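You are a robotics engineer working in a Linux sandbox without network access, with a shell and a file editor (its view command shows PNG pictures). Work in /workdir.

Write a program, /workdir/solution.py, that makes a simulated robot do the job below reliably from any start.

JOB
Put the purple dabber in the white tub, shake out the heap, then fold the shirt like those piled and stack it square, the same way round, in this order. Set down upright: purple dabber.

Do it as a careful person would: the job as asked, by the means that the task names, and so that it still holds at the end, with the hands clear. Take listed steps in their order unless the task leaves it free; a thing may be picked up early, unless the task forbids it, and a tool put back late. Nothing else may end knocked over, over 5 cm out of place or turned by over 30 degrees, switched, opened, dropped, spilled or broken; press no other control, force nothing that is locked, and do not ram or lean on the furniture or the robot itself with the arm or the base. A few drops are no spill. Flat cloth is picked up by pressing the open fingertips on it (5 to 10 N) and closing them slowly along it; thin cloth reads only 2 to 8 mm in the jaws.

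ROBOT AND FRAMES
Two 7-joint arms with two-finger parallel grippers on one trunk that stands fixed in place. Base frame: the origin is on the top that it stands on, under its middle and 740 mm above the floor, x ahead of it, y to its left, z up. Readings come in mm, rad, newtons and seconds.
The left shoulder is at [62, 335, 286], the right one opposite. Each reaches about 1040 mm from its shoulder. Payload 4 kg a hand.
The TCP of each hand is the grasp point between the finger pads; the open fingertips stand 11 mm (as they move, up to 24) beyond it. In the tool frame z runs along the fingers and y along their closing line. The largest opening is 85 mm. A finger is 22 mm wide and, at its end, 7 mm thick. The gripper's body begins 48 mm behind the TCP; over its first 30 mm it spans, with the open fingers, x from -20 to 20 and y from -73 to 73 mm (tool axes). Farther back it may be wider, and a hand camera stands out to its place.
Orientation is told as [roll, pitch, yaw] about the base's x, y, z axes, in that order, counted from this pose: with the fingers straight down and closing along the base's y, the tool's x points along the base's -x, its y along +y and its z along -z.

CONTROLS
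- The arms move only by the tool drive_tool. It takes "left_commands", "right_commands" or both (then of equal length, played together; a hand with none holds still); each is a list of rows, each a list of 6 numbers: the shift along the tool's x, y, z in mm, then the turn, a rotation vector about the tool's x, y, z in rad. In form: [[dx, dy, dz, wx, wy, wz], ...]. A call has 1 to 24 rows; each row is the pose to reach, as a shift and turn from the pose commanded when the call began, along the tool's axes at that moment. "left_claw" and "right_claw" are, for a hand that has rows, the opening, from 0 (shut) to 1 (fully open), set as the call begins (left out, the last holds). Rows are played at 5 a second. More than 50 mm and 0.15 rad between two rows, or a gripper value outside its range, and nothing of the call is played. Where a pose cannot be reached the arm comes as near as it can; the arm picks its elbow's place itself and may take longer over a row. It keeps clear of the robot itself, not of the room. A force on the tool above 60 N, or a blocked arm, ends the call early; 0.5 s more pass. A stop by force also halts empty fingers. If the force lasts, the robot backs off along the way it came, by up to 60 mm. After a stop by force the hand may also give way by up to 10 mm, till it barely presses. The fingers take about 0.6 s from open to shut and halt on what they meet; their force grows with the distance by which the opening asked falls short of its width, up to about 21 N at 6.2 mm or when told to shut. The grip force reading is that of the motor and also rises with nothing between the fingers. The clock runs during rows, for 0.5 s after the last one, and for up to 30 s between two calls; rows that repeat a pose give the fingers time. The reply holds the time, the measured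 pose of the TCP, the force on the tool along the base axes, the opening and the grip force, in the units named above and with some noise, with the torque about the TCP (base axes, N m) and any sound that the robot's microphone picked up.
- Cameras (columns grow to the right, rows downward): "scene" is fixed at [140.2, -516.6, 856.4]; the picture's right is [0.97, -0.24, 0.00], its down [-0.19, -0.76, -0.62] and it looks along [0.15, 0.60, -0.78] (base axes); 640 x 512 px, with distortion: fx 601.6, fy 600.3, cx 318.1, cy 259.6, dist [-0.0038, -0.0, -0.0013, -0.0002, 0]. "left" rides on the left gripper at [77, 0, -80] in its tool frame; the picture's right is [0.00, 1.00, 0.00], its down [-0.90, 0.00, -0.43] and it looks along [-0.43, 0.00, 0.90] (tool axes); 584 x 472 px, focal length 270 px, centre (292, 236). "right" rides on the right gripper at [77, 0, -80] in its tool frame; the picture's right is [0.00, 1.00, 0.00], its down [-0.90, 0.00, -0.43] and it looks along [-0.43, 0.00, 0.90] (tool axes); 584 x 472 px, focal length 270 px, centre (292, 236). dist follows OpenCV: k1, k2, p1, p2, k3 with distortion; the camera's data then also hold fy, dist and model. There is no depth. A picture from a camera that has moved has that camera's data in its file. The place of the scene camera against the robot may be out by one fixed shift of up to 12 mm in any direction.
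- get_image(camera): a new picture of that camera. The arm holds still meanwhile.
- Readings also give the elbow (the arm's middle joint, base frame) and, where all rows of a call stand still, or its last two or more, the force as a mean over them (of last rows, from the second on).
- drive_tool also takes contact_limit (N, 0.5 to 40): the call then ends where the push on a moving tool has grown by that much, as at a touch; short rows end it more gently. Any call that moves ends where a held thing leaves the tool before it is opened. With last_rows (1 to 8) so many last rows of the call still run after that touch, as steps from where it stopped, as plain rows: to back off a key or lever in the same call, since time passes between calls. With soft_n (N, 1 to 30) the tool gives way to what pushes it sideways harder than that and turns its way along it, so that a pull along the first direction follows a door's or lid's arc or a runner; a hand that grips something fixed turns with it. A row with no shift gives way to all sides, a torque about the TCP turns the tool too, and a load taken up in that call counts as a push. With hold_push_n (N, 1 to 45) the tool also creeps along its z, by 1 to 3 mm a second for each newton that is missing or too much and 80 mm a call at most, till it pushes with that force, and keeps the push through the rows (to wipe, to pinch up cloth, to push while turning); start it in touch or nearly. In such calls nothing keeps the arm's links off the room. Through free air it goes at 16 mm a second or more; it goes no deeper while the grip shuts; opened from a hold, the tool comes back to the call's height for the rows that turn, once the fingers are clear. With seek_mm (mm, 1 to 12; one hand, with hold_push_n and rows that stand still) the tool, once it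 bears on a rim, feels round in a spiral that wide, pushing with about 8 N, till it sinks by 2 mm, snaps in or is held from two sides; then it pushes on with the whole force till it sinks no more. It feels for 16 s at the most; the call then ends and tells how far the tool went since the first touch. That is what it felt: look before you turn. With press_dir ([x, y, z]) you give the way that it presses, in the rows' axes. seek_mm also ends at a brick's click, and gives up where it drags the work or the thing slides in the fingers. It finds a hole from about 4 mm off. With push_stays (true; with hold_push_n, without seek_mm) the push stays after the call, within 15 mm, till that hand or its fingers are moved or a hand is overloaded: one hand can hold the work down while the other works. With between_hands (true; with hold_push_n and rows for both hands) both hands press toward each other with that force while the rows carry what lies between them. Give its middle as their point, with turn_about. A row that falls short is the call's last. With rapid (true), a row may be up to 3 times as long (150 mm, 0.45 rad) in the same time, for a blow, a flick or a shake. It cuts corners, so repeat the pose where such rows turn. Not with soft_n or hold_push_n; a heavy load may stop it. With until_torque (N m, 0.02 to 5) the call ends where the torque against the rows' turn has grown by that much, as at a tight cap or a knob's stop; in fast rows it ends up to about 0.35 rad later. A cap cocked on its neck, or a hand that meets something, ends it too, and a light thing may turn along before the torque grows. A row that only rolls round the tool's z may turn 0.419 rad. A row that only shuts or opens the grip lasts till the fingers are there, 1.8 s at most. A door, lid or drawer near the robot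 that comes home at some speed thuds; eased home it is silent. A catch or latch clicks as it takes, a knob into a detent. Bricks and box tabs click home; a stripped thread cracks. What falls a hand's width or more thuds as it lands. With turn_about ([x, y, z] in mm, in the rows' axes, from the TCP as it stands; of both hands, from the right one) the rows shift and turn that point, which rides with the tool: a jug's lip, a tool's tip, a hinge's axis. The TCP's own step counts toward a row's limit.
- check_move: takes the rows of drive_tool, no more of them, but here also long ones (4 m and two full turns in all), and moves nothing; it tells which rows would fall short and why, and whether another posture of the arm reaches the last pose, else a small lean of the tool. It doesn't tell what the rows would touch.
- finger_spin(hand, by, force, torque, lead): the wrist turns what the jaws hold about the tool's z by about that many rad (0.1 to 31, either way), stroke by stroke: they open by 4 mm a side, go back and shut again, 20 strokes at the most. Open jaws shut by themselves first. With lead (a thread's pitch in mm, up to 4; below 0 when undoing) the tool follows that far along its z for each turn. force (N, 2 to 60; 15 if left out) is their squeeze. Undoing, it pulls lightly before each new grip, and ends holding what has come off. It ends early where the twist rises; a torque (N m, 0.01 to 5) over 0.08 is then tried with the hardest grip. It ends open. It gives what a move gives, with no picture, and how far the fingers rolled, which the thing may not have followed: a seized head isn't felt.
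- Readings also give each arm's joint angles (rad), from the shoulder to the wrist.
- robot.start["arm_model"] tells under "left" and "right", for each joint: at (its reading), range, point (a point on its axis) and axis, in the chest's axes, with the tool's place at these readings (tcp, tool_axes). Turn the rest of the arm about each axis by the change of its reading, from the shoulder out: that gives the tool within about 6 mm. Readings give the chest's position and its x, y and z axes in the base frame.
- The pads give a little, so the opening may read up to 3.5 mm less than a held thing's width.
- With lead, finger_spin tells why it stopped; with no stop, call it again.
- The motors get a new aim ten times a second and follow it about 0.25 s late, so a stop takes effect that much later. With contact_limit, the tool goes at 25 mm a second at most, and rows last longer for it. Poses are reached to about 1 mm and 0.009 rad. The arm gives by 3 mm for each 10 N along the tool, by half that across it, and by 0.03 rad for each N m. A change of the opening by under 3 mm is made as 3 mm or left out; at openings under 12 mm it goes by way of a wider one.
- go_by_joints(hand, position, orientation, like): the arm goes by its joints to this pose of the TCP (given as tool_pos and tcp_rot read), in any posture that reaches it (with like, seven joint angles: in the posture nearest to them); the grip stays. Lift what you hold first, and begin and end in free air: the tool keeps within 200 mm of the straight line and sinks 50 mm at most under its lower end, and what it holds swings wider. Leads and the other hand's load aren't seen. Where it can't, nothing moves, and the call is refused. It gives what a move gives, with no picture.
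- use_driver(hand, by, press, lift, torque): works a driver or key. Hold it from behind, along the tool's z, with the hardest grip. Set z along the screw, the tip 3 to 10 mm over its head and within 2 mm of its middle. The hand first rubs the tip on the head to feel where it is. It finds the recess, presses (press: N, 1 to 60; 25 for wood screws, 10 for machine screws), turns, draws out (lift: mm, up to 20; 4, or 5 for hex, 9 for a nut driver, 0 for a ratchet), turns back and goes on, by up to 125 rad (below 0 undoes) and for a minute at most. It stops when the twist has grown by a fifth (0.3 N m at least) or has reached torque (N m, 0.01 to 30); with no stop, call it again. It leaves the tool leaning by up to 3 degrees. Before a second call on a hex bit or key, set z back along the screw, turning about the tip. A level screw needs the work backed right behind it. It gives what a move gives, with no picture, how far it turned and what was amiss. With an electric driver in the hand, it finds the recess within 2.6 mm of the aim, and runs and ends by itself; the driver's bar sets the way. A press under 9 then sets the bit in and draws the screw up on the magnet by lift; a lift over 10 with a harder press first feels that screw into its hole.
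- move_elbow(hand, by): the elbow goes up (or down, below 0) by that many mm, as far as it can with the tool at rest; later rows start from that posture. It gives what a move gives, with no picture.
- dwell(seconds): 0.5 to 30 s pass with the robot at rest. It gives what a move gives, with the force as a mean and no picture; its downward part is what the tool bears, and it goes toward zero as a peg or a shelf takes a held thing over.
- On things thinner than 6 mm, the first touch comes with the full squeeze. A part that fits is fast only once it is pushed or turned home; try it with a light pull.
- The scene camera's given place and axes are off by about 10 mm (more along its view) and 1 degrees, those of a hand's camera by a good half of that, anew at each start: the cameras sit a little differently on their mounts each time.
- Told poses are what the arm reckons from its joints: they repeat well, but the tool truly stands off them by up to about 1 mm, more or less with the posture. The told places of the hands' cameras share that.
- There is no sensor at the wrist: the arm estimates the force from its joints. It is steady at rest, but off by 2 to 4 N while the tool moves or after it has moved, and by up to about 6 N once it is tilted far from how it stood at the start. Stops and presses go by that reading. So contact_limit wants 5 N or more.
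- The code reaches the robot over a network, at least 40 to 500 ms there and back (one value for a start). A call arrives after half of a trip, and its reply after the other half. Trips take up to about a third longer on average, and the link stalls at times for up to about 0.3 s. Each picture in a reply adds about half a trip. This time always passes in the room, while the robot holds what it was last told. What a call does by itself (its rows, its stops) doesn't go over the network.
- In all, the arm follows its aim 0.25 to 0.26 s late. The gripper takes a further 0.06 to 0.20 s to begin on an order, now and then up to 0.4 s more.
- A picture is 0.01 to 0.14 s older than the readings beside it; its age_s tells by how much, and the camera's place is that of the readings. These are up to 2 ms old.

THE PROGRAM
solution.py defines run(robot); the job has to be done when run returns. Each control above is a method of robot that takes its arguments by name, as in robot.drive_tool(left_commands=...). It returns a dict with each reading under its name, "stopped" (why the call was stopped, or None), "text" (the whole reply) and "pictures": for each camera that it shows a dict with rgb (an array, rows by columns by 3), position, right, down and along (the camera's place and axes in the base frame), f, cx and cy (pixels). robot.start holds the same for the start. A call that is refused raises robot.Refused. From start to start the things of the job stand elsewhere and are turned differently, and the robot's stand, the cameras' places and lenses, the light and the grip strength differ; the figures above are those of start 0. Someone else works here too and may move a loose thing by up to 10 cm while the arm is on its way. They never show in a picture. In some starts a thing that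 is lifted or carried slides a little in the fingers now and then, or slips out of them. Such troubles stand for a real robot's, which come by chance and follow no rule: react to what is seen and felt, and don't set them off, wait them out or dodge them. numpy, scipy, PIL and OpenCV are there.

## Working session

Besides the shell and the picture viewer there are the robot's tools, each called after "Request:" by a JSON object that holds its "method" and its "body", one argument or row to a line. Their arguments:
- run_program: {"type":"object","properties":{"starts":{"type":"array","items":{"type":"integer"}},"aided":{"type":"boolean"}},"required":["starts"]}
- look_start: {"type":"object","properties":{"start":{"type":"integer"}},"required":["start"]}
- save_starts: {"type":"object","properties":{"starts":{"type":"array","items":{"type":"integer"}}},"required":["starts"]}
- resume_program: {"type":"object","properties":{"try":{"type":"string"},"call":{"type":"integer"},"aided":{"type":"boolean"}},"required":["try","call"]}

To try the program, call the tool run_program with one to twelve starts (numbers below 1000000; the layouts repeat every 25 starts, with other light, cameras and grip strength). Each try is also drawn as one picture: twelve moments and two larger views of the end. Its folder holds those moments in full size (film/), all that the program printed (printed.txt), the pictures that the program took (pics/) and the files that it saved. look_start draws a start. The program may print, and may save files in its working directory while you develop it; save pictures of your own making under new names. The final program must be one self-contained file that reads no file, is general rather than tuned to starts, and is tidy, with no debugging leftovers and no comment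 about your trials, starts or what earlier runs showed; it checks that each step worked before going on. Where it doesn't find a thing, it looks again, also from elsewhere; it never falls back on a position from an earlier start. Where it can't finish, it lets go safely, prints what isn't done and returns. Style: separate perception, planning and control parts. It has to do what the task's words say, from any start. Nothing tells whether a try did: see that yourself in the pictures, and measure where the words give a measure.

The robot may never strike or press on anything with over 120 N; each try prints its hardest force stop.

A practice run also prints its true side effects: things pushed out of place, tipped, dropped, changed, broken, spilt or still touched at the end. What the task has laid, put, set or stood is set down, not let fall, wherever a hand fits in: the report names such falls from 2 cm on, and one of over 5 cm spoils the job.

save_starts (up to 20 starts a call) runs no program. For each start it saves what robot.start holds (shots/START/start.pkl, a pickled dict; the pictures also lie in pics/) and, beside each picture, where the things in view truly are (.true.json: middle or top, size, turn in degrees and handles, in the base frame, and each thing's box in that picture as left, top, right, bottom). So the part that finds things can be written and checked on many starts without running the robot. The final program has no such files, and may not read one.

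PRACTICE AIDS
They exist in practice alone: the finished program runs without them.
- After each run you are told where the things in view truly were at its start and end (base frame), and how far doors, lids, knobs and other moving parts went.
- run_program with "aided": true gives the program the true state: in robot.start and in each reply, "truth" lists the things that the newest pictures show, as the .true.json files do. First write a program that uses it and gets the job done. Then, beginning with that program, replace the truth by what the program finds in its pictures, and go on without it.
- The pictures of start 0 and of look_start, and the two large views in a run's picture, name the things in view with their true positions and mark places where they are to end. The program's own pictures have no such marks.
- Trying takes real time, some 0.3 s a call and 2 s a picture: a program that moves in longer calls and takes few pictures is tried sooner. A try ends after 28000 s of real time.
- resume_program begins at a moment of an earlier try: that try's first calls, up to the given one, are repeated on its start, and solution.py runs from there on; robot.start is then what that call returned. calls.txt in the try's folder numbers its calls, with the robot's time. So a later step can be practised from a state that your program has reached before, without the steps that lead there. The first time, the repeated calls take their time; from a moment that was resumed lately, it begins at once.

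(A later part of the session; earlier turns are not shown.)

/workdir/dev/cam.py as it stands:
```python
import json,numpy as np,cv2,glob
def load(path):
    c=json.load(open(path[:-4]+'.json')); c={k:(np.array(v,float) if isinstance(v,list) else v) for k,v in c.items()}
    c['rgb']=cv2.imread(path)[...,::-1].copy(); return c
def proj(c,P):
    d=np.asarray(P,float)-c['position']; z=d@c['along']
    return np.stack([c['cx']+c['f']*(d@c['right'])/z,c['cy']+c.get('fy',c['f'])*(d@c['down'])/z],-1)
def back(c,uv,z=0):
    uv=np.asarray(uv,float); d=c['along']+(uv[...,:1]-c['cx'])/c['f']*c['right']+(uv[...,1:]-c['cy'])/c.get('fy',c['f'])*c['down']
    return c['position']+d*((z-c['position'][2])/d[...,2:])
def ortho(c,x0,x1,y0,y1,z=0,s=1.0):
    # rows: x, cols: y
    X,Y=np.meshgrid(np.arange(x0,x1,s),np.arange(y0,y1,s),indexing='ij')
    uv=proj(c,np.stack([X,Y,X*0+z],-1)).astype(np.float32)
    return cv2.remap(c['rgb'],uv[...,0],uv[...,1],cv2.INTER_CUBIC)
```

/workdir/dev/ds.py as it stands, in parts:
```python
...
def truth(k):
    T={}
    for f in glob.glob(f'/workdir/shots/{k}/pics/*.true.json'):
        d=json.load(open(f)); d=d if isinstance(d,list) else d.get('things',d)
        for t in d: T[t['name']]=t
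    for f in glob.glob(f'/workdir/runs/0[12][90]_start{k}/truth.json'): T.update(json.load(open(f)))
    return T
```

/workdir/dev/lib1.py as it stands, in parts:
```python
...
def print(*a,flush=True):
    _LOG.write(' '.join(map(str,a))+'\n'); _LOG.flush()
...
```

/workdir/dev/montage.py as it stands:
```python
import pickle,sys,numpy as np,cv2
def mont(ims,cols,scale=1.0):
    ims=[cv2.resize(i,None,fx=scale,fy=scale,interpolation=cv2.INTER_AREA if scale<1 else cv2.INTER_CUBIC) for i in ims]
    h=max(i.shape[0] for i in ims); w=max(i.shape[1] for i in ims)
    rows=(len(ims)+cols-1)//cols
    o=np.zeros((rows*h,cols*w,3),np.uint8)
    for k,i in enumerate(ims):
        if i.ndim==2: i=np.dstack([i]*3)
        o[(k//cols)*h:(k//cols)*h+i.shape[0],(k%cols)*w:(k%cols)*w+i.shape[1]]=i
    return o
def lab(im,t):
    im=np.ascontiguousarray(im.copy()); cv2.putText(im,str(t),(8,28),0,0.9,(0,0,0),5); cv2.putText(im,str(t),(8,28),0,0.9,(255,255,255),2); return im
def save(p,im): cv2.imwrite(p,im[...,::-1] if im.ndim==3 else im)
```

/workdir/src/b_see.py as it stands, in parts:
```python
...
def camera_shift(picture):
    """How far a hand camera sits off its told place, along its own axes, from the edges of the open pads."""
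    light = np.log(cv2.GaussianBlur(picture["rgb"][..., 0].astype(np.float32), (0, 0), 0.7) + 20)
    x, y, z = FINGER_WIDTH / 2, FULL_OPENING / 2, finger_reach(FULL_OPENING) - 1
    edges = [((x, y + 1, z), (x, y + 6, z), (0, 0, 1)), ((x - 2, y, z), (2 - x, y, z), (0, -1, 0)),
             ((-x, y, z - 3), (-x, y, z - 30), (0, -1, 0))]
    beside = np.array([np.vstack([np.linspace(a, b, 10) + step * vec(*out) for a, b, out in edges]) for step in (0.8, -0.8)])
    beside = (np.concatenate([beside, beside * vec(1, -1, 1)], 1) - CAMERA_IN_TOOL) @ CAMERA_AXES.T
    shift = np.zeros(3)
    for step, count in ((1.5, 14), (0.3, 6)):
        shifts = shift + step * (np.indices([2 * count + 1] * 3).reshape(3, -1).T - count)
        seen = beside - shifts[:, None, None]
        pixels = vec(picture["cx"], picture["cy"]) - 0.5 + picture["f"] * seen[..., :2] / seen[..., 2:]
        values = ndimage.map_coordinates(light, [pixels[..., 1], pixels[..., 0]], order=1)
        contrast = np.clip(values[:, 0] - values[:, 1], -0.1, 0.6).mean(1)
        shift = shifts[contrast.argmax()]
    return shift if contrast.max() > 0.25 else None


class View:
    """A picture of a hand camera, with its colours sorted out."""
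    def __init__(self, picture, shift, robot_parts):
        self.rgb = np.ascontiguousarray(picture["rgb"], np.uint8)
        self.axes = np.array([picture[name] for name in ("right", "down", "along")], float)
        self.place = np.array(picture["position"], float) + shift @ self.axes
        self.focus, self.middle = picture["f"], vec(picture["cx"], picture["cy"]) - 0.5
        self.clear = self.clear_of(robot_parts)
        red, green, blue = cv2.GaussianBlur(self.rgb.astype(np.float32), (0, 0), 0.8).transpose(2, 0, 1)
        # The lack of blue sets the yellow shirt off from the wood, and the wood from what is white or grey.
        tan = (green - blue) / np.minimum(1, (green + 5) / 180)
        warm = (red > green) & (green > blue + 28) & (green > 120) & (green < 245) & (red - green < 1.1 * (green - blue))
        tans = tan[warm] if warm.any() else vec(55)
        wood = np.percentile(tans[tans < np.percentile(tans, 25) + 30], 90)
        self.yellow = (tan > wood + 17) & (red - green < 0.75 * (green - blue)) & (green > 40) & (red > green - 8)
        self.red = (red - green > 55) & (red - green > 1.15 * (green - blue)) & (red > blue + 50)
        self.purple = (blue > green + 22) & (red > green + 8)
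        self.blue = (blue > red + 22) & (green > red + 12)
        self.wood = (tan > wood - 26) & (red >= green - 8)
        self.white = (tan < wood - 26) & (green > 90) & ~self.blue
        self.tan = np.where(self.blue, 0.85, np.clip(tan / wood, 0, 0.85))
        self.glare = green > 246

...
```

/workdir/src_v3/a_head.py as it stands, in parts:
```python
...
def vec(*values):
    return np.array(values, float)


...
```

```bash
cd /workdir/runs; for d in 032_start*; do echo "== $d"; awk '/^REDO/{exit} {print}' $d/log.txt | grep -a "^packet_error\|^after pat\|^trouble\|pat cost" | cut -c1-120 | tr '\n' ';'; echo; awk '/^REDO/{exit} {print}' $d/log.txt | grep -a "   truth" | tail -2 | cut -c1-420; done
```

```text
== 032_start100
packet_error -11.090068605151671;pat cost 19.709214587191777;pat cost 10.35036769778573;after pat -11.407868546802547;
   truth {'centre': [304, 433, 60], 'corners': [[427, 383, 65], [387, 516, 93], [173, 479, 40], [220, 318, 52]], 'top_z': 94, 'own_corners': [[227, 368, 54], [212, 416, 48], [299, 415, 46], [273, 459, 62]], 'lies_open': 0.27, 'neck': [205, 406, 59]}
   truth {'centre': [305, 434, 58], 'corners': [[427, 382, 64], [389, 522, 75], [174, 480, 41], [220, 320, 53]], 'top_z': 79, 'own_corners': [[228, 369, 53], [213, 416, 48], [300, 416, 46], [274, 460, 60]], 'lies_open': 0.28, 'neck': [207, 408, 59]}
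== 032_start101
packet_error -9.267338047757903;pat cost 7.434802845005104;pat cost 6.850319228969513;after pat -8.027063312109973;
   truth {'centre': [382, 308, 62], 'corners': [[476, 245, 54], [478, 383, 71], [268, 400, 60], [266, 228, 58]], 'top_z': 98, 'own_corners': [[316, 321, 47], [303, 342, 51], [360, 273, 72], [353, 267, 49]], 'lies_open': 0.27, 'neck': [260, 304, 47]}
   truth {'centre': [383, 306, 60], 'corners': [[481, 248, 77], [478, 385, 70], [268, 393, 62], [267, 224, 56]], 'top_z': 93, 'own_corners': [[316, 322, 47], [303, 342, 50], [358, 272, 70], [353, 267, 49]], 'lies_open': 0.27, 'neck': [261, 298, 47]}
== 032_start102
packet_error -10.539937812350956;pat cost 13.01999909259406;pat cost 8.03748326661289;after pat -11.332601180654734;
   truth {'centre': [323, 405, 60], 'corners': [[445, 351, 75], [393, 504, 47], [195, 449, 57], [242, 288, 62]], 'top_z': 92, 'own_corners': [[244, 368, 47], [253, 416, 49], [299, 392, 46], [293, 415, 67]], 'lies_open': 0.28, 'neck': [210, 381, 45]}
   truth {'centre': [324, 406, 58], 'corners': [[443, 344, 59], [404, 500, 64], [197, 452, 57], [246, 287, 53]], 'top_z': 80, 'own_corners': [[245, 369, 47], [254, 417, 49], [299, 392, 46], [295, 416, 67]], 'lies_open': 0.28, 'neck': [212, 384, 47]}
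== 032_start103
packet_error -6.891962262882643;pat cost 10.137558863568763;pat cost 7.205848836842687;after pat -7.87271463935528;
   truth {'centre': [394, 397, 60], 'corners': [[493, 306, 68], [503, 455, 87], [289, 495, 53], [284, 309, 58]], 'top_z': 90, 'own_corners': [[308, 354, 47], [309, 405, 47], [383, 369, 47], [380, 402, 55]], 'lies_open': 0.29, 'neck': [278, 412, 48]}
   truth {'centre': [395, 399, 58], 'corners': [[497, 469, 64], [290, 497, 52], [285, 312, 59], [491, 307, 66]], 'top_z': 77, 'own_corners': [[308, 354, 47], [310, 406, 47], [383, 369, 47], [380, 403, 55]], 'lies_open': 0.29, 'neck': [280, 416, 49]}
== 032_start105
trouble stopped in row 4 (left hand): the held thing left the tool; the commanded pose is now the measured one;trouble the cloth slipped out of a hand;trouble stopped in row 2 (left hand): the held thing left the tool; the commanded pose is now the measured one;packet_error -7.0111254650174;pat cost 7.150090076577964;pat cost 6.87783476496451;after pat -6.752845010687537;
   truth {'centre': [325, 391, 59], 'corners': [[413, 296, 65], [416, 476, 60], [226, 485, 60], [218, 299, 54]], 'top_z': 82, 'own_corners': [[232, 373, 47], [238, 424, 54], [304, 371, 63], [306, 366, 46]], 'lies_open': 0.28, 'neck': [212, 385, 51]}
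   truth {'centre': [325, 391, 58], 'corners': [[412, 294, 61], [416, 477, 59], [226, 485, 59], [218, 299, 54]], 'top_z': 81, 'own_corners': [[232, 373, 47], [238, 424, 54], [304, 371, 63], [306, 366, 46]], 'lies_open': 0.28, 'neck': [214, 384, 49]}
== 032_start106
trouble stopped in row 1 (left hand): the held thing left the tool; the commanded pose is now the measured one;trouble stopped in row 1 (left hand): the held thing left the tool; the commanded pose is now the measured one;packet_error -7.5895591487440015;pat cost 11.688168735521437;pat cost 7.456628652030007;after pat -5.36918305676015;
   truth {'centre': [345, 408, 61], 'corners': [[457, 338, 68], [431, 502, 72], [234, 477, 51], [261, 302, 71]], 'top_z': 88, 'own_corners': [[250, 382, 49], [270, 417, 47], [331, 414, 47], [316, 405, 67]], 'lies_open': 0.27, 'neck': [234, 396, 50]}
   truth {'centre': [346, 409, 59], 'corners': [[452, 330, 59], [438, 498, 74], [235, 479, 50], [261, 304, 72]], 'top_z': 80, 'own_corners': [[251, 384, 49], [272, 418, 47], [332, 415, 47], [317, 407, 67]], 'lies_open': 0.28, 'neck': [235, 399, 51]}
== 032_start108
packet_error -4.940346744062026;pat cost 10.578521748311795;pat cost 10.950372793520865;after pat -5.605967297705163;
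   truth {'centre': [305, 457, 58], 'corners': [[423, 535, 63], [224, 568, 51], [185, 379, 56], [388, 349, 67]], 'top_z': 87, 'own_corners': [[193, 434, 47], [249, 469, 47], [300, 457, 48], [276, 492, 58]], 'lies_open': 0.3, 'neck': [187, 469, 47]}
   truth {'centre': [306, 457, 57], 'corners': [[419, 543, 64], [224, 568, 49], [186, 379, 56], [387, 348, 63]], 'top_z': 78, 'own_corners': [[193, 434, 47], [249, 469, 47], [300, 457, 48], [276, 493, 57]], 'lies_open': 0.31, 'neck': [189, 470, 47]}
== 032_start111
packet_error -7.192166116461081;pat cost 7.959552478732465;pat cost 9.461244807291685;after pat -9.43831888805967;
   truth {'centre': [337, 308, 57], 'corners': [[452, 370, 73], [257, 426, 60], [217, 239, 54], [422, 207, 68]], 'top_z': 78, 'own_corners': [[260, 317, 47], [268, 373, 53], [310, 299, 62], [313, 288, 47]], 'lies_open': 0.29, 'neck': [225, 332, 47]}
   truth {'centre': [338, 307, 57], 'corners': [[453, 376, 65], [257, 425, 61], [217, 238, 54], [414, 197, 55]], 'top_z': 76, 'own_corners': [[260, 317, 47], [268, 372, 53], [310, 299, 62], [313, 288, 47]], 'lies_open': 0.29, 'neck': [226, 331, 47]}
== 032_start115

   truth {'centre': [222, -159, 32], 'corners': [[316, -202, 2], [279, -76, 3], [139, -109, 7], [195, -259, 14]], 'top_z': 111, 'own_corners': [[250, -119, 1], [231, -182, 1], [217, -247, 1], [198, -90, 1]], 'lies_open': 0.19, 'neck': [219, -201, 34]}
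   truth {'centre': [222, -159, 32], 'corners': [[316, -202, 2], [279, -76, 3], [139, -109, 7], [195, -259, 14]], 'top_z': 111, 'own_corners': [[250, -119, 1], [231, -182, 1], [217, -247, 1], [198, -90, 1]], 'lies_open': 0.19, 'neck': [219, -201, 34]}
== 032_start117
packet_error -8.948322465612435;pat cost 13.208595500214656;pat cost 7.695712940175605;after pat -7.911576427760096;
   truth {'centre': [301, 422, 60], 'corners': [[422, 361, 64], [363, 523, 51], [174, 473, 49], [229, 301, 57]], 'top_z': 89, 'own_corners': [[227, 390, 47], [221, 425, 47], [299, 414, 52], [272, 428, 63]], 'lies_open': 0.29, 'neck': [185, 395, 44]}
   truth {'centre': [301, 424, 58], 'corners': [[421, 361, 61], [360, 525, 50], [174, 476, 51], [229, 303, 55]], 'top_z': 79, 'own_corners': [[227, 391, 47], [221, 426, 47], [298, 415, 52], [271, 430, 63]], 'lies_open': 0.3, 'neck': [186, 399, 45]}
== 032_start118
packet_error -0.2118021537786774;pat cost 10.165832313389885;pat cost 9.301798390144041;after pat 1.353080382553685;
   truth {'centre': [346, 432, 57], 'corners': [[476, 489, 44], [293, 551, 60], [212, 376, 64], [392, 304, 62]], 'top_z': 79, 'own_corners': [[245, 454, 47], [301, 490, 47], [342, 421, 47], [324, 463, 56]], 'lies_open': 0.31, 'neck': [241, 479, 54]}
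   truth {'centre': [348, 432, 55], 'corners': [[479, 486, 42], [296, 552, 61], [213, 376, 63], [392, 305, 61]], 'top_z': 75, 'own_corners': [[247, 454, 47], [302, 491, 47], [344, 422, 47], [325, 463, 56]], 'lies_open': 0.31, 'neck': [243, 480, 54]}
== 032_start119
packet_error -8.974795378431963;pat cost 8.959969732033453;pat cost 6.977517003697984;after pat -8.924916733408907;
   truth {'centre': [333, 418, 59], 'corners': [[431, 331, 56], [429, 506, 65], [218, 499, 48], [212, 329, 48]], 'top_z': 82, 'own_corners': [[224, 372, 49], [251, 428, 47], [324, 389, 46], [325, 432, 55]], 'lies_open': 0.29, 'neck': [226, 424, 56]}
   truth {'centre': [335, 418, 57], 'corners': [[433, 329, 53], [430, 509, 58], [220, 499, 49], [214, 330, 49]], 'top_z': 81, 'own_corners': [[226, 373, 49], [254, 428, 47], [326, 389, 47], [327, 433, 55]], 'lies_open': 0.3, 'neck': [229, 425, 57]}
```

```bash
cd /workdir/runs; cat 032_start115/log.txt | cut -c1-250; ls 032_start115/pics; cat ../dev/st4.py; cat ../dev/ds.py
```

```text
#1 swing_to<go_home<survey<run t=8.1 (7s cpu 0) L(400 300 420) w85.1 F(-1 2 -1) e4 R(422 -344 266) w85.1 F(0 -0 0) e279  
#2 swing_to<go_home<survey<run t=15.8 (15s cpu 0) L(400 300 420) w85.1 F(-1 2 -1) e4 R(400 -300 420) w85.1 F(-0 -0 0) e5  
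#3 picture<survey<run<run get_image {'camera': 'left'}
   truth {'centre': [222, -159, 32], 'corners': [[316, -202, 2], [279, -76, 3], [139, -109, 7], [195, -259, 14]], 'top_z': 111, 'own_corners': [[250, -119, 1], [231, -182, 1], [217, -247, 1], [198, -90, 1]], 'lies_open': 0.19, 'neck': [219, -201, 34]
  camera_shift 0.5s -> ([2., 8., 3.])
#4 picture<survey<run<run get_image {'camera': 'right'}
   truth {'centre': [222, -159, 32], 'corners': [[316, -202, 2], [279, -76, 3], [139, -109, 7], [195, -259, 14]], 'top_z': 111, 'own_corners': [[250, -119, 1], [231, -182, 1], [217, -247, 1], [198, -90, 1]], 'lies_open': 0.19, 'neck': [219, -201, 34]
  camera_shift 0.5s -> ([ 3., -8., 21.])
  find_pile 0.0s -> Block(frame=Frame(origin=([313., 404.]), heading=4.002168655395508), size=(224.59219360351562, 188.9131622314453), top=46.0, cut=False)
  find_pile 0.0s -> None
  find_tub 0.2s -> None
  find_tub 0.2s -> Block(frame=Frame(origin=([ 448., -224.]), heading=80), size=(115.0, 115.0), top=40.0, cut=np.False_)
  find_dabber 0.1s -> Dabber(place=([428., 209.]), lying=None, cut=False)
  find_dabber 0.1s -> Dabber(place=([424., 165.]), lying=None, cut=False)
#5 follow<travel<look t=20.3 (25s cpu 2) L(400 155 224) w85.1 F(-0 3 0) e19 R(384 -223 229) w85.1 F(-0 -0 1) e8  
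#6 picture<look<locate<see_tub get_image {'camera': 'right'}
   truth {'centre': [222, -159, 32], 'corners': [[316, -202, 2], [279, -76, 3], [139, -109, 7], [195, -259, 14]], 'top_z': 111, 'own_corners': [[250, -119, 1], [231, -182, 1], [217, -247, 1], [198, -90, 1]], 'lies_open': 0.19, 'neck': [219, -201, 34]
  find_tub 0.1s -> None
  find_tub 0.1s -> Block(frame=Frame(origin=([ 388., -456.]), heading=0), size=(115.0, 115.0), top=40.0, cut=np.False_)
#7 follow<travel<look t=23.1 (30s cpu 2) L(401 52 225) w85.1 F(-1 1 -1) e27 R(354 -338 228) w85.1 F(0 0 1) e8  
#8 follow<travel<look t=24.7 (33s cpu 2) L(402 -51 225) w85.1 F(0 1 -0) e30 R(324 -455 228) w85.1 F(0 0 1) e15  
#9 picture<look<locate<see_tub get_image {'camera': 'right'}
   truth {'centre': [222, -159, 32], 'corners': [[316, -202, 2], [279, -76, 3], [139, -109, 7], [195, -259, 14]], 'top_z': 111, 'own_corners': [[250, -119, 1], [231, -182, 1], [217, -247, 1], [198, -90, 1]], 'lies_open': 0.19, 'neck': [219, -201, 34]
  find_tub 0.2s -> None
  find_tub 0.2s -> None
#10 follow<travel<look t=28.4 (38s cpu 3) L(401 194 224) w85.1 F(-0 -1 0) e16 R(298 -196 367) w85.1 F(0 -1 3) e44  
#11 follow<travel<look t=30.4 (41s cpu 3) L(400 379 223) w85.1 F(0 -1 1) e3 R(278 -0 470) w85.1 F(1 -1 2) e56  
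#12 picture<look<locate<see_tub get_image {'camera': 'right'}
   truth {'centre': [222, -159, 32], 'corners': [[316, -202, 2], [279, -76, 3], [139, -109, 7], [195, -259, 14]], 'top_z': 111, 'own_corners': [[250, -119, 1], [231, -182, 1], [217, -247, 1], [198, -90, 1]], 'lies_open': 0.19, 'neck': [219, -201, 34]
  find_tub 0.2s -> Block(frame=Frame(origin=([ 446., -198.]), heading=84), size=(115.0, 115.0), top=40.0, cut=np.False_)
#13 swing_to<unwind<travel<look t=34.5 (46s cpu 3) L(400 379 223) w85.1 F(0 -1 1) e3 R(277 0 467) w85.1 F(0 -0 2) e10  
#14 follow<travel<look t=38.1 (50s cpu 3) L(401 182 224) w85.1 F(-1 2 1) e17 R(384 -198 229) w85.1 F(-1 -1 2) e1  
#15 picture<look<locate<see_tub get_image {'camera': 'right'}
   truth {'centre': [222, -159, 32], 'corners': [[316, -202, 2], [279, -76, 3], [139, -109, 7], [195, -259, 14]], 'top_z': 111, 'own_corners': [[250, -119, 1], [231, -182, 1], [217, -247, 1], [198, -90, 1]], 'lies_open': 0.19, 'neck': [219, -201, 34]
  find_tub 0.2s -> None
  find_tub 0.2s -> None
#16 follow<travel<look t=41.3 (55s cpu 4) L(401 66 225) w85.1 F(1 1 -0) e26 R(331 -379 349) w85.1 F(-0 -0 1) e84  
#17 raise_elbows<follow<travel<look t=42.5 (57s cpu 4) L(401 66 225) w85.1 F(1 2 -0) e26 R(331 -379 350) w85.1 F(-0 0 2) e72  
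#18 follow<travel<look t=44.5 (60s cpu 4) L(402 -50 225) w85.1 F(-2 1 0) e31 R(278 -559 470) w85.1 F(-1 -1 2) e97  
#19 raise_elbows<follow<travel<look t=45.8 (61s cpu 4) L(402 -50 225) w85.1 F(-2 2 0) e31 R(278 -559 470) w85.1 F(-1 0 2) e69  
#20 picture<look<locate<see_tub get_image {'camera': 'right'}
   truth {'centre': [222, -159, 32], 'corners': [[316, -202, 2], [279, -76, 3], [139, -109, 7], [195, -259, 14]], 'top_z': 111, 'own_corners': [[250, -119, 1], [231, -182, 1], [217, -247, 1], [198, -90, 1]], 'lies_open': 0.19, 'neck': [219, -201, 34]
  find_tub 0.1s -> Block(frame=Frame(origin=([ 444., -244.]), heading=84), size=(115.0, 115.0), top=40.0, cut=np.False_)
#21 swing_to<unwind<travel<look t=50.6 (68s cpu 4) L(402 -50 225) w85.1 F(-2 1 0) e31 R(276 -560 468) w85.1 F(0 -0 2) e7  
#22 follow<travel<look t=52.8 (71s cpu 4) L(402 61 225) w85.1 F(-1 0 0) e25 R(338 -369 324) w85.1 F(-0 -2 2) e45  
#23 follow<travel<look t=54.7 (73s cpu 4) L(401 135 225) w85.1 F(-0 1 -0) e20 R(380 -242 229) w85.1 F(1 -1 2) e30  
#24 picture<look<locate<see_tub get_image {'camera': 'right'}
   truth {'centre': [222, -159, 32], 'corners': [[316, -202, 2], [279, -76, 3], [139, -109, 7], [195, -259, 14]], 'top_z': 111, 'own_corners': [[250, -119, 1], [231, -182, 1], [217, -247, 1], [198, -90, 1]], 'lies_open': 0.19, 'neck': [219, -201, 34]
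  find_tub 0.1s -> None
  find_tub 0.1s -> None
#25 swing_to<unwind<travel<look t=58.0 (78s cpu 4) L(401 135 224) w85.1 F(-1 1 -0) e20 R(380 -244 228) w85.1 F(0 -1 1) e6  
#26 follow<travel<look t=61.2 (83s cpu 4) L(330 378 362) w85.1 F(0 0 0) e22 R(392 -76 226) w85.1 F(-0 -1 2) e18  
#27 follow<travel<look t=63.3 (85s cpu 4) L(275 559 466) w85.1 F(2 1 -1) e37 R(400 50 224) w85.1 F(0 -1 2) e26  
#28 picture<look<locate<see_tub get_image {'camera': 'left'}
   truth {'centre': [222, -159, 32], 'corners': [[316, -202, 2], [279, -76, 3], [139, -109, 7], [195, -259, 14]], 'top_z': 111, 'own_corners': [[250, -119, 1], [231, -182, 1], [217, -247, 1], [198, -90, 1]], 'lies_open': 0.19, 'neck': [219, -201, 34]
  find_tub 0.2s -> None
  find_tub 0.2s -> None
#29 swing_to<unwind<travel<look t=67.4 (90s cpu 4) L(277 560 468) w85.1 F(-1 0 0) e7 R(400 50 224) w85.1 F(0 -1 2) e26  
#30 follow<travel<look t=70.5 (94s cpu 4) L(345 314 328) w85.1 F(-0 1 0) e31 R(330 -121 363) w85.1 F(0 -1 1) e6  
#31 follow<travel<look t=72.5 (97s cpu 5) L(396 130 224) w85.1 F(1 1 0) e102 R(277 -249 468) w85.1 F(0 -1 1) e11  
#32 raise_elbows<follow<travel<look t=74.0 (98s cpu 5) L(396 129 224) w85.1 F(1 1 -0) e61 R(277 -249 468) w85.1 F(0 -1 1) e11  
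#33 picture<look<locate<see_tub get_image {'camera': 'right'}
   truth {'centre': [222, -159, 32], 'corners': [[316, -202, 2], [279, -76, 3], [139, -109, 7], [195, -259, 14]], 'top_z': 111, 'own_corners': [[250, -119, 1], [231, -182, 1], [217, -247, 1], [198, -90, 1]], 'lies_open': 0.19, 'neck': [219, -201, 34]
  find_tub 0.1s -> Block(frame=Frame(origin=([ 446., -220.]), heading=0), size=(115.0, 115.0), top=40.0, cut=np.False_)
#34 follow<travel<look t=77.3 (102s cpu 5) L(396 159 225) w85.1 F(-1 1 1) e57 R(383 -219 228) w85.1 F(0 -1 2) e4  
#35 picture<look<locate<see_tub get_image {'camera': 'right'}
   truth {'centre': [222, -159, 32], 'corners': [[316, -202, 2], [279, -76, 3], [139, -109, 7], [195, -259, 14]], 'top_z': 111, 'own_corners': [[250, -119, 1], [231, -182, 1], [217, -247, 1], [198, -90, 1]], 'lies_open': 0.19, 'neck': [219, -201, 34]
  find_tub 0.2s -> None
  find_tub 0.1s -> Block(frame=Frame(origin=([ 388., -456.]), heading=0), size=(115.0, 115.0), top=40.0, cut=np.False_)
#36 follow<travel<look t=80.2 (107s cpu 5) L(395 54 225) w85.1 F(-1 1 1) e70 R(354 -337 228) w85.1 F(-1 -0 2) e12  
#37 raise_elbows<follow<travel<look t=81.3 (108s cpu 5) L(395 54 225) w85.1 F(-1 -1 1) e56 R(354 -337 228) w85.1 F(-1 -1 2) e12  
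#38 follow<travel<look t=82.9 (109s cpu 5) L(395 -51 225) w85.1 F(0 1 -0) e61 R(325 -456 228) w85.1 F(-1 -1 2) e18  
#39 picture<look<locate<see_tub get_image {'camera': 'right'}
   truth {'centre': [222, -159, 32], 'corners': [[316, -202, 2], [279, -76, 3], [139, -109, 7], [195, -259, 14]], 'top_z': 111, 'own_corners': [[250, -119, 1], [231, -182, 1], [217, -247, 1], [198, -90, 1]], 'lies_open': 0.19, 'neck': [219, -201, 34]
  find_tub 0.2s -> None
  find_tub 0.1s -> None
#40 follow<travel<look t=86.1 (114s cpu 5) L(323 129 371) w85.1 F(0 2 1) e3 R(370 -260 225) w85.1 F(0 0 2) e2  
#41 follow<travel<look t=87.7 (116s cpu 5) L(274 250 468) w85.1 F(0 1 -0) e26 R(400 -130 224) w85.1 F(-0 -2 2) e5  
#42 picture<look<locate<see_tub get_image {'camera': 'left'}
   truth {'centre': [222, -159, 32], 'corners': [[316, -202, 2], [279, -76, 3], [139, -109, 7], [195, -259, 14]], 'top_z': 111, 'own_corners': [[250, -119, 1], [231, -182, 1], [217, -247, 1], [198, -90, 1]], 'lies_open': 0.19, 'neck': [219, -201, 34]
  find_tub 0.2s -> Block(frame=Frame(origin=([ 448., -198.]), heading=84), size=(115.0, 115.0), top=40.0, cut=np.False_)
#43 follow<travel<look t=91.5 (121s cpu 6) L(396 181 224) w85.1 F(0 2 -1) e22 R(385 -198 228) w85.1 F(-1 -1 1) e1  
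#44 picture<look<locate<see_tub get_image {'camera': 'right'}
   truth {'centre': [222, -159, 32], 'corners': [[316, -202, 2], [279, -76, 3], [139, -109, 7], [195, -259, 14]], 'top_z': 111, 'own_corners': [[250, -119, 1], [231, -182, 1], [217, -247, 1], [198, -90, 1]], 'lies_open': 0.19, 'neck': [219, -201, 34]
  find_tub 0.2s -> None
  find_tub 0.1s -> None
Traceback (most recent call last):
  File "solution.py", line 1555, in run
    try: _run(spy)
         ~~~~^^^^^
  File "solution.py", line 1502, in run
    job.survey(); job.put_dabber_in_tub(); job.fold_and_stack()
                  ~~~~~~~~~~~~~~~~~~~~~^^
  File "solution.py", line 1310, in put_dabber_in_tub
    seen = find_dabber(self.see_tub())
                       ~~~~~~~~~~~~^^
  File "solution.py", line 1290, in see_tub
    scene.tub = self.locate("tub", find, scene.tub.place, TUB_HEIGHT, 280)
                ~~~~~~~~~~~^^^^^^^^^^^^^^^^^^^^^^^^^^^^^^^^^^^^^^^^^^^^^^^
  File "solution.py", line 1264, in locate
    raise Unfinished(f"the {name} was not found")
<run_path>.Unfinished: the tub was not found

000_left.json
000_left.png
000_right.json
000_right.png
000_scene.json
000_scene.png
005_left.json
005_left.png
006_right.json
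006_right.png
008_right.json
008_right.png
012_right.json
012_right.png
016_right.json
016_right.png
020_right.json
020_right.png
026_right.json
026_right.png
031_right.json
031_right.png
037_left.json
037_left.png
043_right.json
043_right.png
046_right.json
046_right.png
051_right.json
051_right.png
054_left.json
054_left.png
057_right.json
057_right.png
import sys,pickle; sys.path.insert(0,'/workdir/dev')
from cam import load; from montage import *
def log(*a): pass
src=''.join(open(f'/workdir/src/{n}.py').read() for n in('a_head','b_see')).replace("    return best[1]\n\n\ndef shows_tub","    return best\n\n\ndef shows_tub").replace("best = (0.42, None)","best = (0.1, None)")
exec(src); ims=[]
for name,kind,f,sh,tb in pickle.load(open('/tmp/tubs.pkl','rb')):
    if kind=='held': continue
    other='left' if 'right' in f else 'right'
    parts=[*map(column,HANDS),(MAST_SPHERES[:,:3],MAST_SPHERES[:,3]),Posture(other,pose((400,300 if other=='left' else -300),396,0)).spheres()] if kind=='survey' else []
    tub=Block(Frame(vec(*tb['centre'][:2]),tb['yaw']),(115,115),40); v=View(load(f),sh,parts)
    s,t=find_tub(v,tub.place if kind=='look' else None); good=t is not None and length(t.place-tub.place)<25
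    if (not good and s>0.385) or (good and s<(0.7 if kind=='look' else 0.45)):
        im=v.rgb.copy(); im2=im.copy(); im2[v.wood]=(255,0,0); im2[~v.clear]//=2
        cv2.polylines(im,[np.int32(v.project(at_height(t.frame.world(57*np.array([(1,1),(1,-1),(-1,-1),(-1,1)])),40)))],True,(0,0,255),1)
        ims+=[lab(im[:330],f'{name} {s:.2f} {good}'),im2[:330]]
save('/workdir/viz/s.png',mont(ims[:16],4,0.75))
import glob,json,sys
sys.path.insert(0,'/workdir/dev')
from cam import load
from montage import *
def runs(): return {int(d.split('start')[1]):d for d in glob.glob('/workdir/runs/019_*')+glob.glob('/workdir/runs/020_*')}
def pics(k):
    fs=sorted(f for f in glob.glob(runs()[k]+'/pics/*.png') if not f.split('/')[-1].startswith('000'))
    return dict(zip(('sl','sr','p1','p2','heap','dab','tub'),map(load,fs)))
def truth(k):
    T={}
    for f in glob.glob(f'/workdir/shots/{k}/pics/*.true.json'):
        d=json.load(open(f)); d=d if isinstance(d,list) else d.get('things',d)
        for t in d: T[t['name']]=t
    for f in glob.glob(f'/workdir/runs/0[12][90]_start{k}/truth.json'): T.update(json.load(open(f)))
    return T
```

```bash
cd /workdir/dev; cat > st5.py <<'EOF'
import sys,glob; sys.path.insert(0,'/workdir/dev')
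from cam import load; from montage import *
def log(*a): pass
exec(''.join(open(f'/workdir/src/{n}.py').read() for n in('a_head','b_see')).replace("self.glare =","self.level = wood; self.raw = tan; self.glare ="))
ims=[]
for f in sys.argv[1:]:
    v=View(load(f),np.zeros(3),[]); im=v.rgb.copy(); im2=im.copy(); im2[v.wood]=(255,0,0); im2[v.white]=(0,0,255); im2[v.yellow]=(0,255,0)
    g=cv2.applyColorMap(np.uint8(np.clip(v.raw*2,0,255)),cv2.COLORMAP_JET)[...,::-1]
    ims+=[lab(im,f'{f[-14:]} {v.level:.0f}'),im2,np.ascontiguousarray(g)]
save('/workdir/viz/s.png',mont(ims,3,0.8))
EOF
d=/workdir/runs/032_start115/pics; python3 st5.py $d/006_right.png $d/008_right.png $d/020_right.png
```

```text
(no output)
```

View /workdir/viz/s.png

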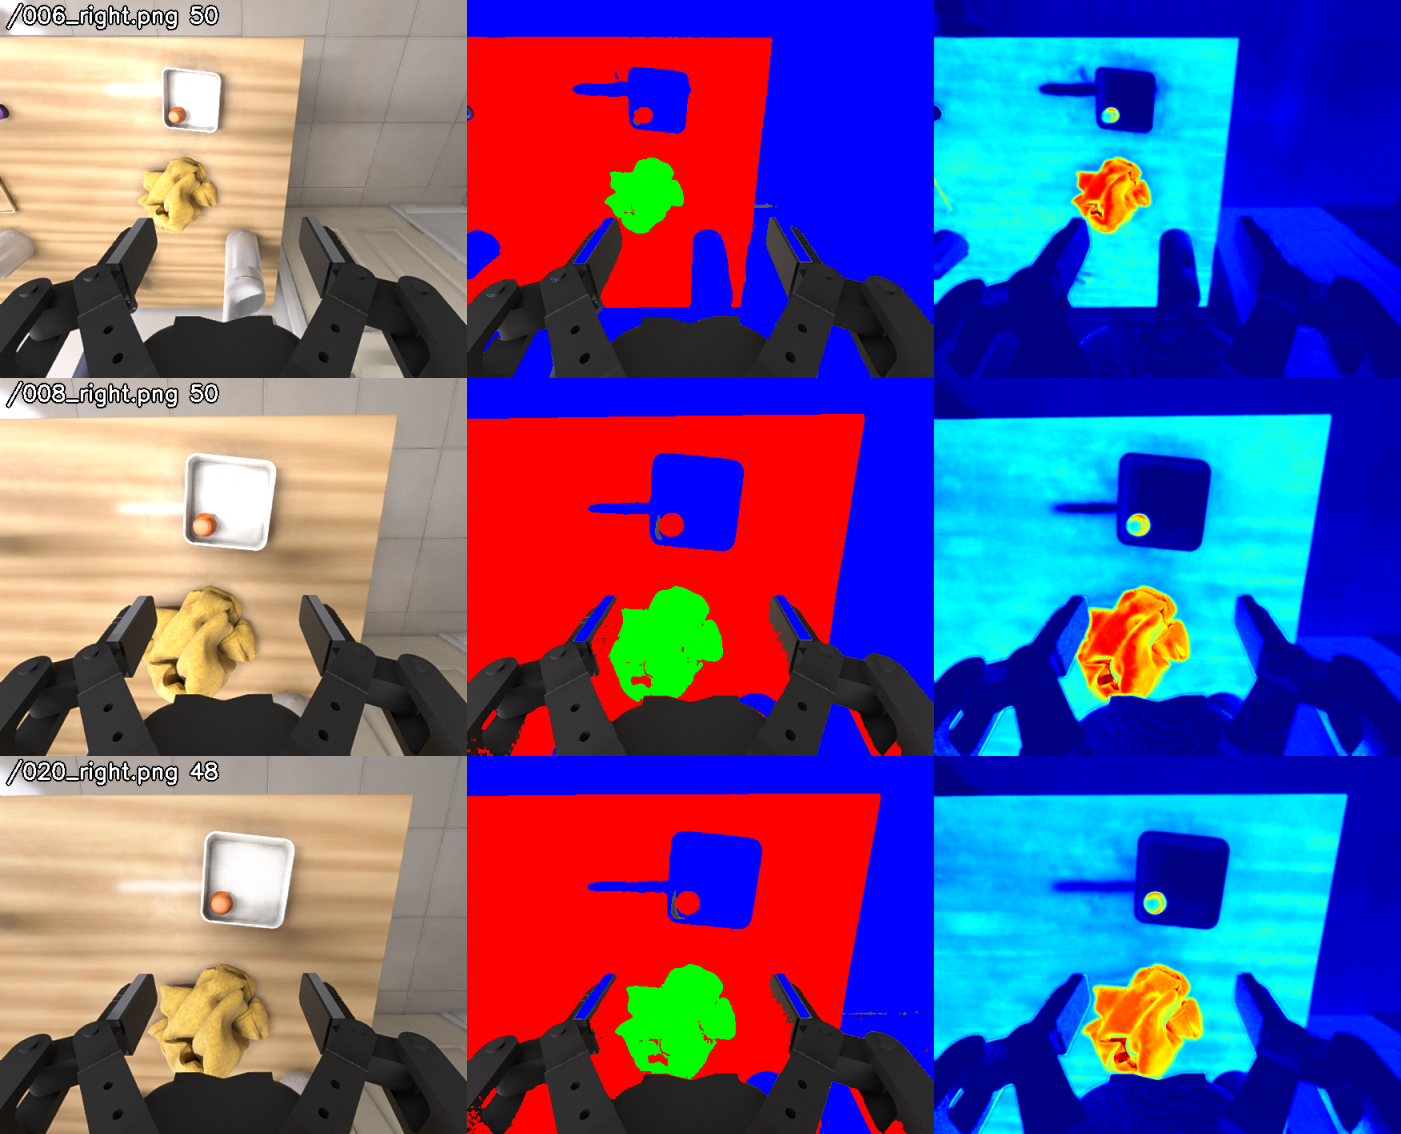

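```bash
cd /workdir/runs; cat 032_start115/pics/006_right.json | tr -d ' \n'; echo; cat 032_start115/pics/005_left.json | tr -d ' \n'; echo; for d in 03[012]_start* 02[5-9]_start*; do echo "$d $(grep -a 'camera_shift' $d/log.txt | sed 's/.*->//' | tr -d '\n')"; done; cd ../dev; python3 -c "
from ds import truth
print({k:(v.get('centre'),v.get('size')) for k,v in truth(15).items()})"
```

```text
{"position":[476.7,-300.2,499.6],"right":[0.0041,-1.0,0.0044],"down":[-0.9042,-0.0019,0.4271],"along":[-0.4271,-0.0057,-0.9042],"f":269.7,"cx":292.0,"cy":236.0,"age_s":0.038}
{"position":[477.1,298.4,501.4],"right":[-0.0052,-1.0,-0.0038],"down":[-0.9018,0.003,0.4322],"along":[-0.4322,0.0057,-0.9018],"f":269.7,"cx":292.0,"cy":236.0,"age_s":0.023}
030_start1  ([ 2., -1., 6.]) ([-6., 4., 3.])
030_start13  ([-4., -0., 0.]) ([ 0., -3., 5.])
030_start16  ([-6., 2., -1.]) ([1., 2., 8.])
030_start2  ([-0., -3., -9.]) ([ 3., 4., 10.])
030_start5  ([-3., 0., 12.]) ([-5., 1., -2.])
030_start7  ([ 2., -0., 1.]) ([-2., 2., 1.])
031_start104  ([ -1., 2., -12.]) ([5., 0., 6.])
031_start107  ([-1., 1., 4.]) ([ 0., -4., -3.])
031_start109  ([-1., -2., 1.]) ([ 1., -8., 2.])
031_start110  ([ 1., 0., -2.]) ([-4., 3., 4.])
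031_start112  ([ -3., 6., -11.]) ([-7., 3., -6.])
031_start113  ([-1., -4., -1.]) ([-4., 1., 3.])
031_start114  ([-6., -1., 8.]) ([ 4., 5., -4.])
031_start116  ([ 5., 6., 11.]) ([-2., -4., -5.])
031_start120  ([ 4., 2., -2.]) ([-2., 0., -4.])
031_start121  ([-4., 2., -9.]) ([-2., 4., -3.])
031_start122  ([-2., 0., -2.]) ([ 3., 7., -1.])
031_start123  ([ 1., 2., -4.]) ([-6., 3., 10.])
032_start100  ([1., 1., 2.]) ([ 6., -3., 8.])
032_start101  ([-1., 7., 16.]) ([-4., -3., -1.])
032_start102  ([-2., 2., 1.]) ([ 3., 1., -4.])
032_start103  ([ 2., -0., -11.]) ([-3., 2., -3.])
032_start105  ([ 5., 4., -1.]) ([ 1., -1., 3.])
032_start106  ([ 3., 3., -3.]) ([ 3., 1., -3.])
032_start108  ([ 3., 4., 15.]) ([-2., 2., -8.])
032_start111  ([ 0., 5., -4.]) ([ 1., 2., -2.])
032_start115  ([2., 8., 3.]) ([ 3., -8., 21.])
032_start117  ([ 2., -7., -7.]) ([-2., 6., 1.])
032_start118  ([ 1., -4., -13.]) ([-4., 0., -1.])
032_start119  ([10., 4., 8.]) ([-8., 4., 0.])
025_start0  array([-2., -2., 6.]) array([ 3., -4., -6.])
025_start1  array([ 2., -1., 6.]) array([-6., 4., 3.])
025_start10  array([ 1., 2., -6.]) array([-0., -0., -1.])
025_start13  array([-4., -0., 0.]) array([ 0., -3., 5.])
025_start14  array([-3., 4., -8.]) array([ 2., -1., 3.])
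025_start2  array([-0., -3., -9.]) array([ 3., 4., 11.])
025_start20  array([-1., -0., 4.]) array([-7., 4., -0.])
025_start22  array([-4., -3., -5.]) array([-3., -0., 6.])
025_start3  array([-1., 5., 1.]) array([-4., -1., 2.])
025_start4  array([ -2., -1., -12.]) array([-2., -3., 7.])
025_start5  array([-3., 0., 12.]) array([-5., 1., -2.])
025_start7  array([ 2., -0., 1.]) array([-2., 2., 1.])
026_start0  ([-2., -2., 6.]) ([ 3., -4., -6.])
026_start1  ([ 2., -1., 6.]) ([-6., 4., 3.])
026_start10  ([ 1., 2., -6.]) ([-0., -0., -1.])
026_start13  ([-4., -0., 0.]) ([ 0., -3., 5.])
026_start14  ([-3., 4., -8.]) ([ 2., -1., 3.])
026_start2  ([-0., -3., -9.]) ([ 3., 4., 10.])
026_start20  ([-1., -0., 4.]) ([-7., 4., -0.])
026_start22  ([-4., -3., -5.]) ([-3., -0., 6.])
026_start3  ([-1., 5., 1.]) ([-4., -1., 2.])
026_start4  ([ -2., -1., -12.]) ([-2., -3., 7.])
026_start5  ([-3., 0., 12.]) ([-5., 1., -2.])
026_start7  ([ 2., -0., 1.]) ([-3., 2., 4.])
027_start5  ([-3., 0., 13.])
028_start5  ([-3., 0., 12.])
029_start5 
{'purple dabber': ([427.0, 211.0, 25.0], [34.0, 34.0, 50.0]), 'dabber tub': (None, [109.0, 109.0]), 'yellow painting shirt': ([222.0, -159.0, 32.0], None), 'white tub': ([448.0, -219.0, 20.0], [115.0, 115.0, 40.0]), 'orange dabber': ([420.0, -185.0, 29.0], [34.0, 34.0, 50.0]), 'folded blue painting shirt': ([305.0, 406.0, 35.0], [189.0, 229.0, 21.0]), 'folded red painting shirt': ([296.0, 402.0, 14.0], [189.0, 229.0, 21.0]), 'shirt tray': ([302.0, 405.0, 7.0], [235.0, 280.0, 13.0])}
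```

```bash
cd /workdir/dev; cat > cs.py <<'EOF'
import sys,glob; sys.path.insert(0,'/workdir/dev')
from cam import load; from montage import *
def log(*a): pass
exec(''.join(open(f'/workdir/src/{n}.py').read() for n in('a_head','b_see')).replace("return shift if contrast.max() > 0.25 else None","return shift, contrast.max(), beside"))
ims=[]
for f in sys.argv[1:]:
    p=load(f); s,c,b=camera_shift(p); seen=b-s; px=vec(p['cx'],p['cy'])-0.5+p['f']*seen[...,:2]/seen[...,2:]
    im=cv2.resize(np.uint8(p['rgb']),None,fx=2.4,fy=2.4,interpolation=cv2.INTER_CUBIC)
    for k,col in enumerate([(255,0,0),(0,255,0)]):
        for q in px[k]: cv2.circle(im,tuple(int(v) for v in (q+0.5)*2.4),1,col,-1)
    ims.append(lab(im[600:1000].copy(),f'{f[-28:]} {s.round(0)} {c:.2f}'))
save('/workdir/viz/s.png',mont(ims,1,1))
EOF
d=/workdir/runs/032_start115/pics; python3 cs.py $d/006_right.png $d/008_right.png $d/005_left.png
```

```text
(no output)
```

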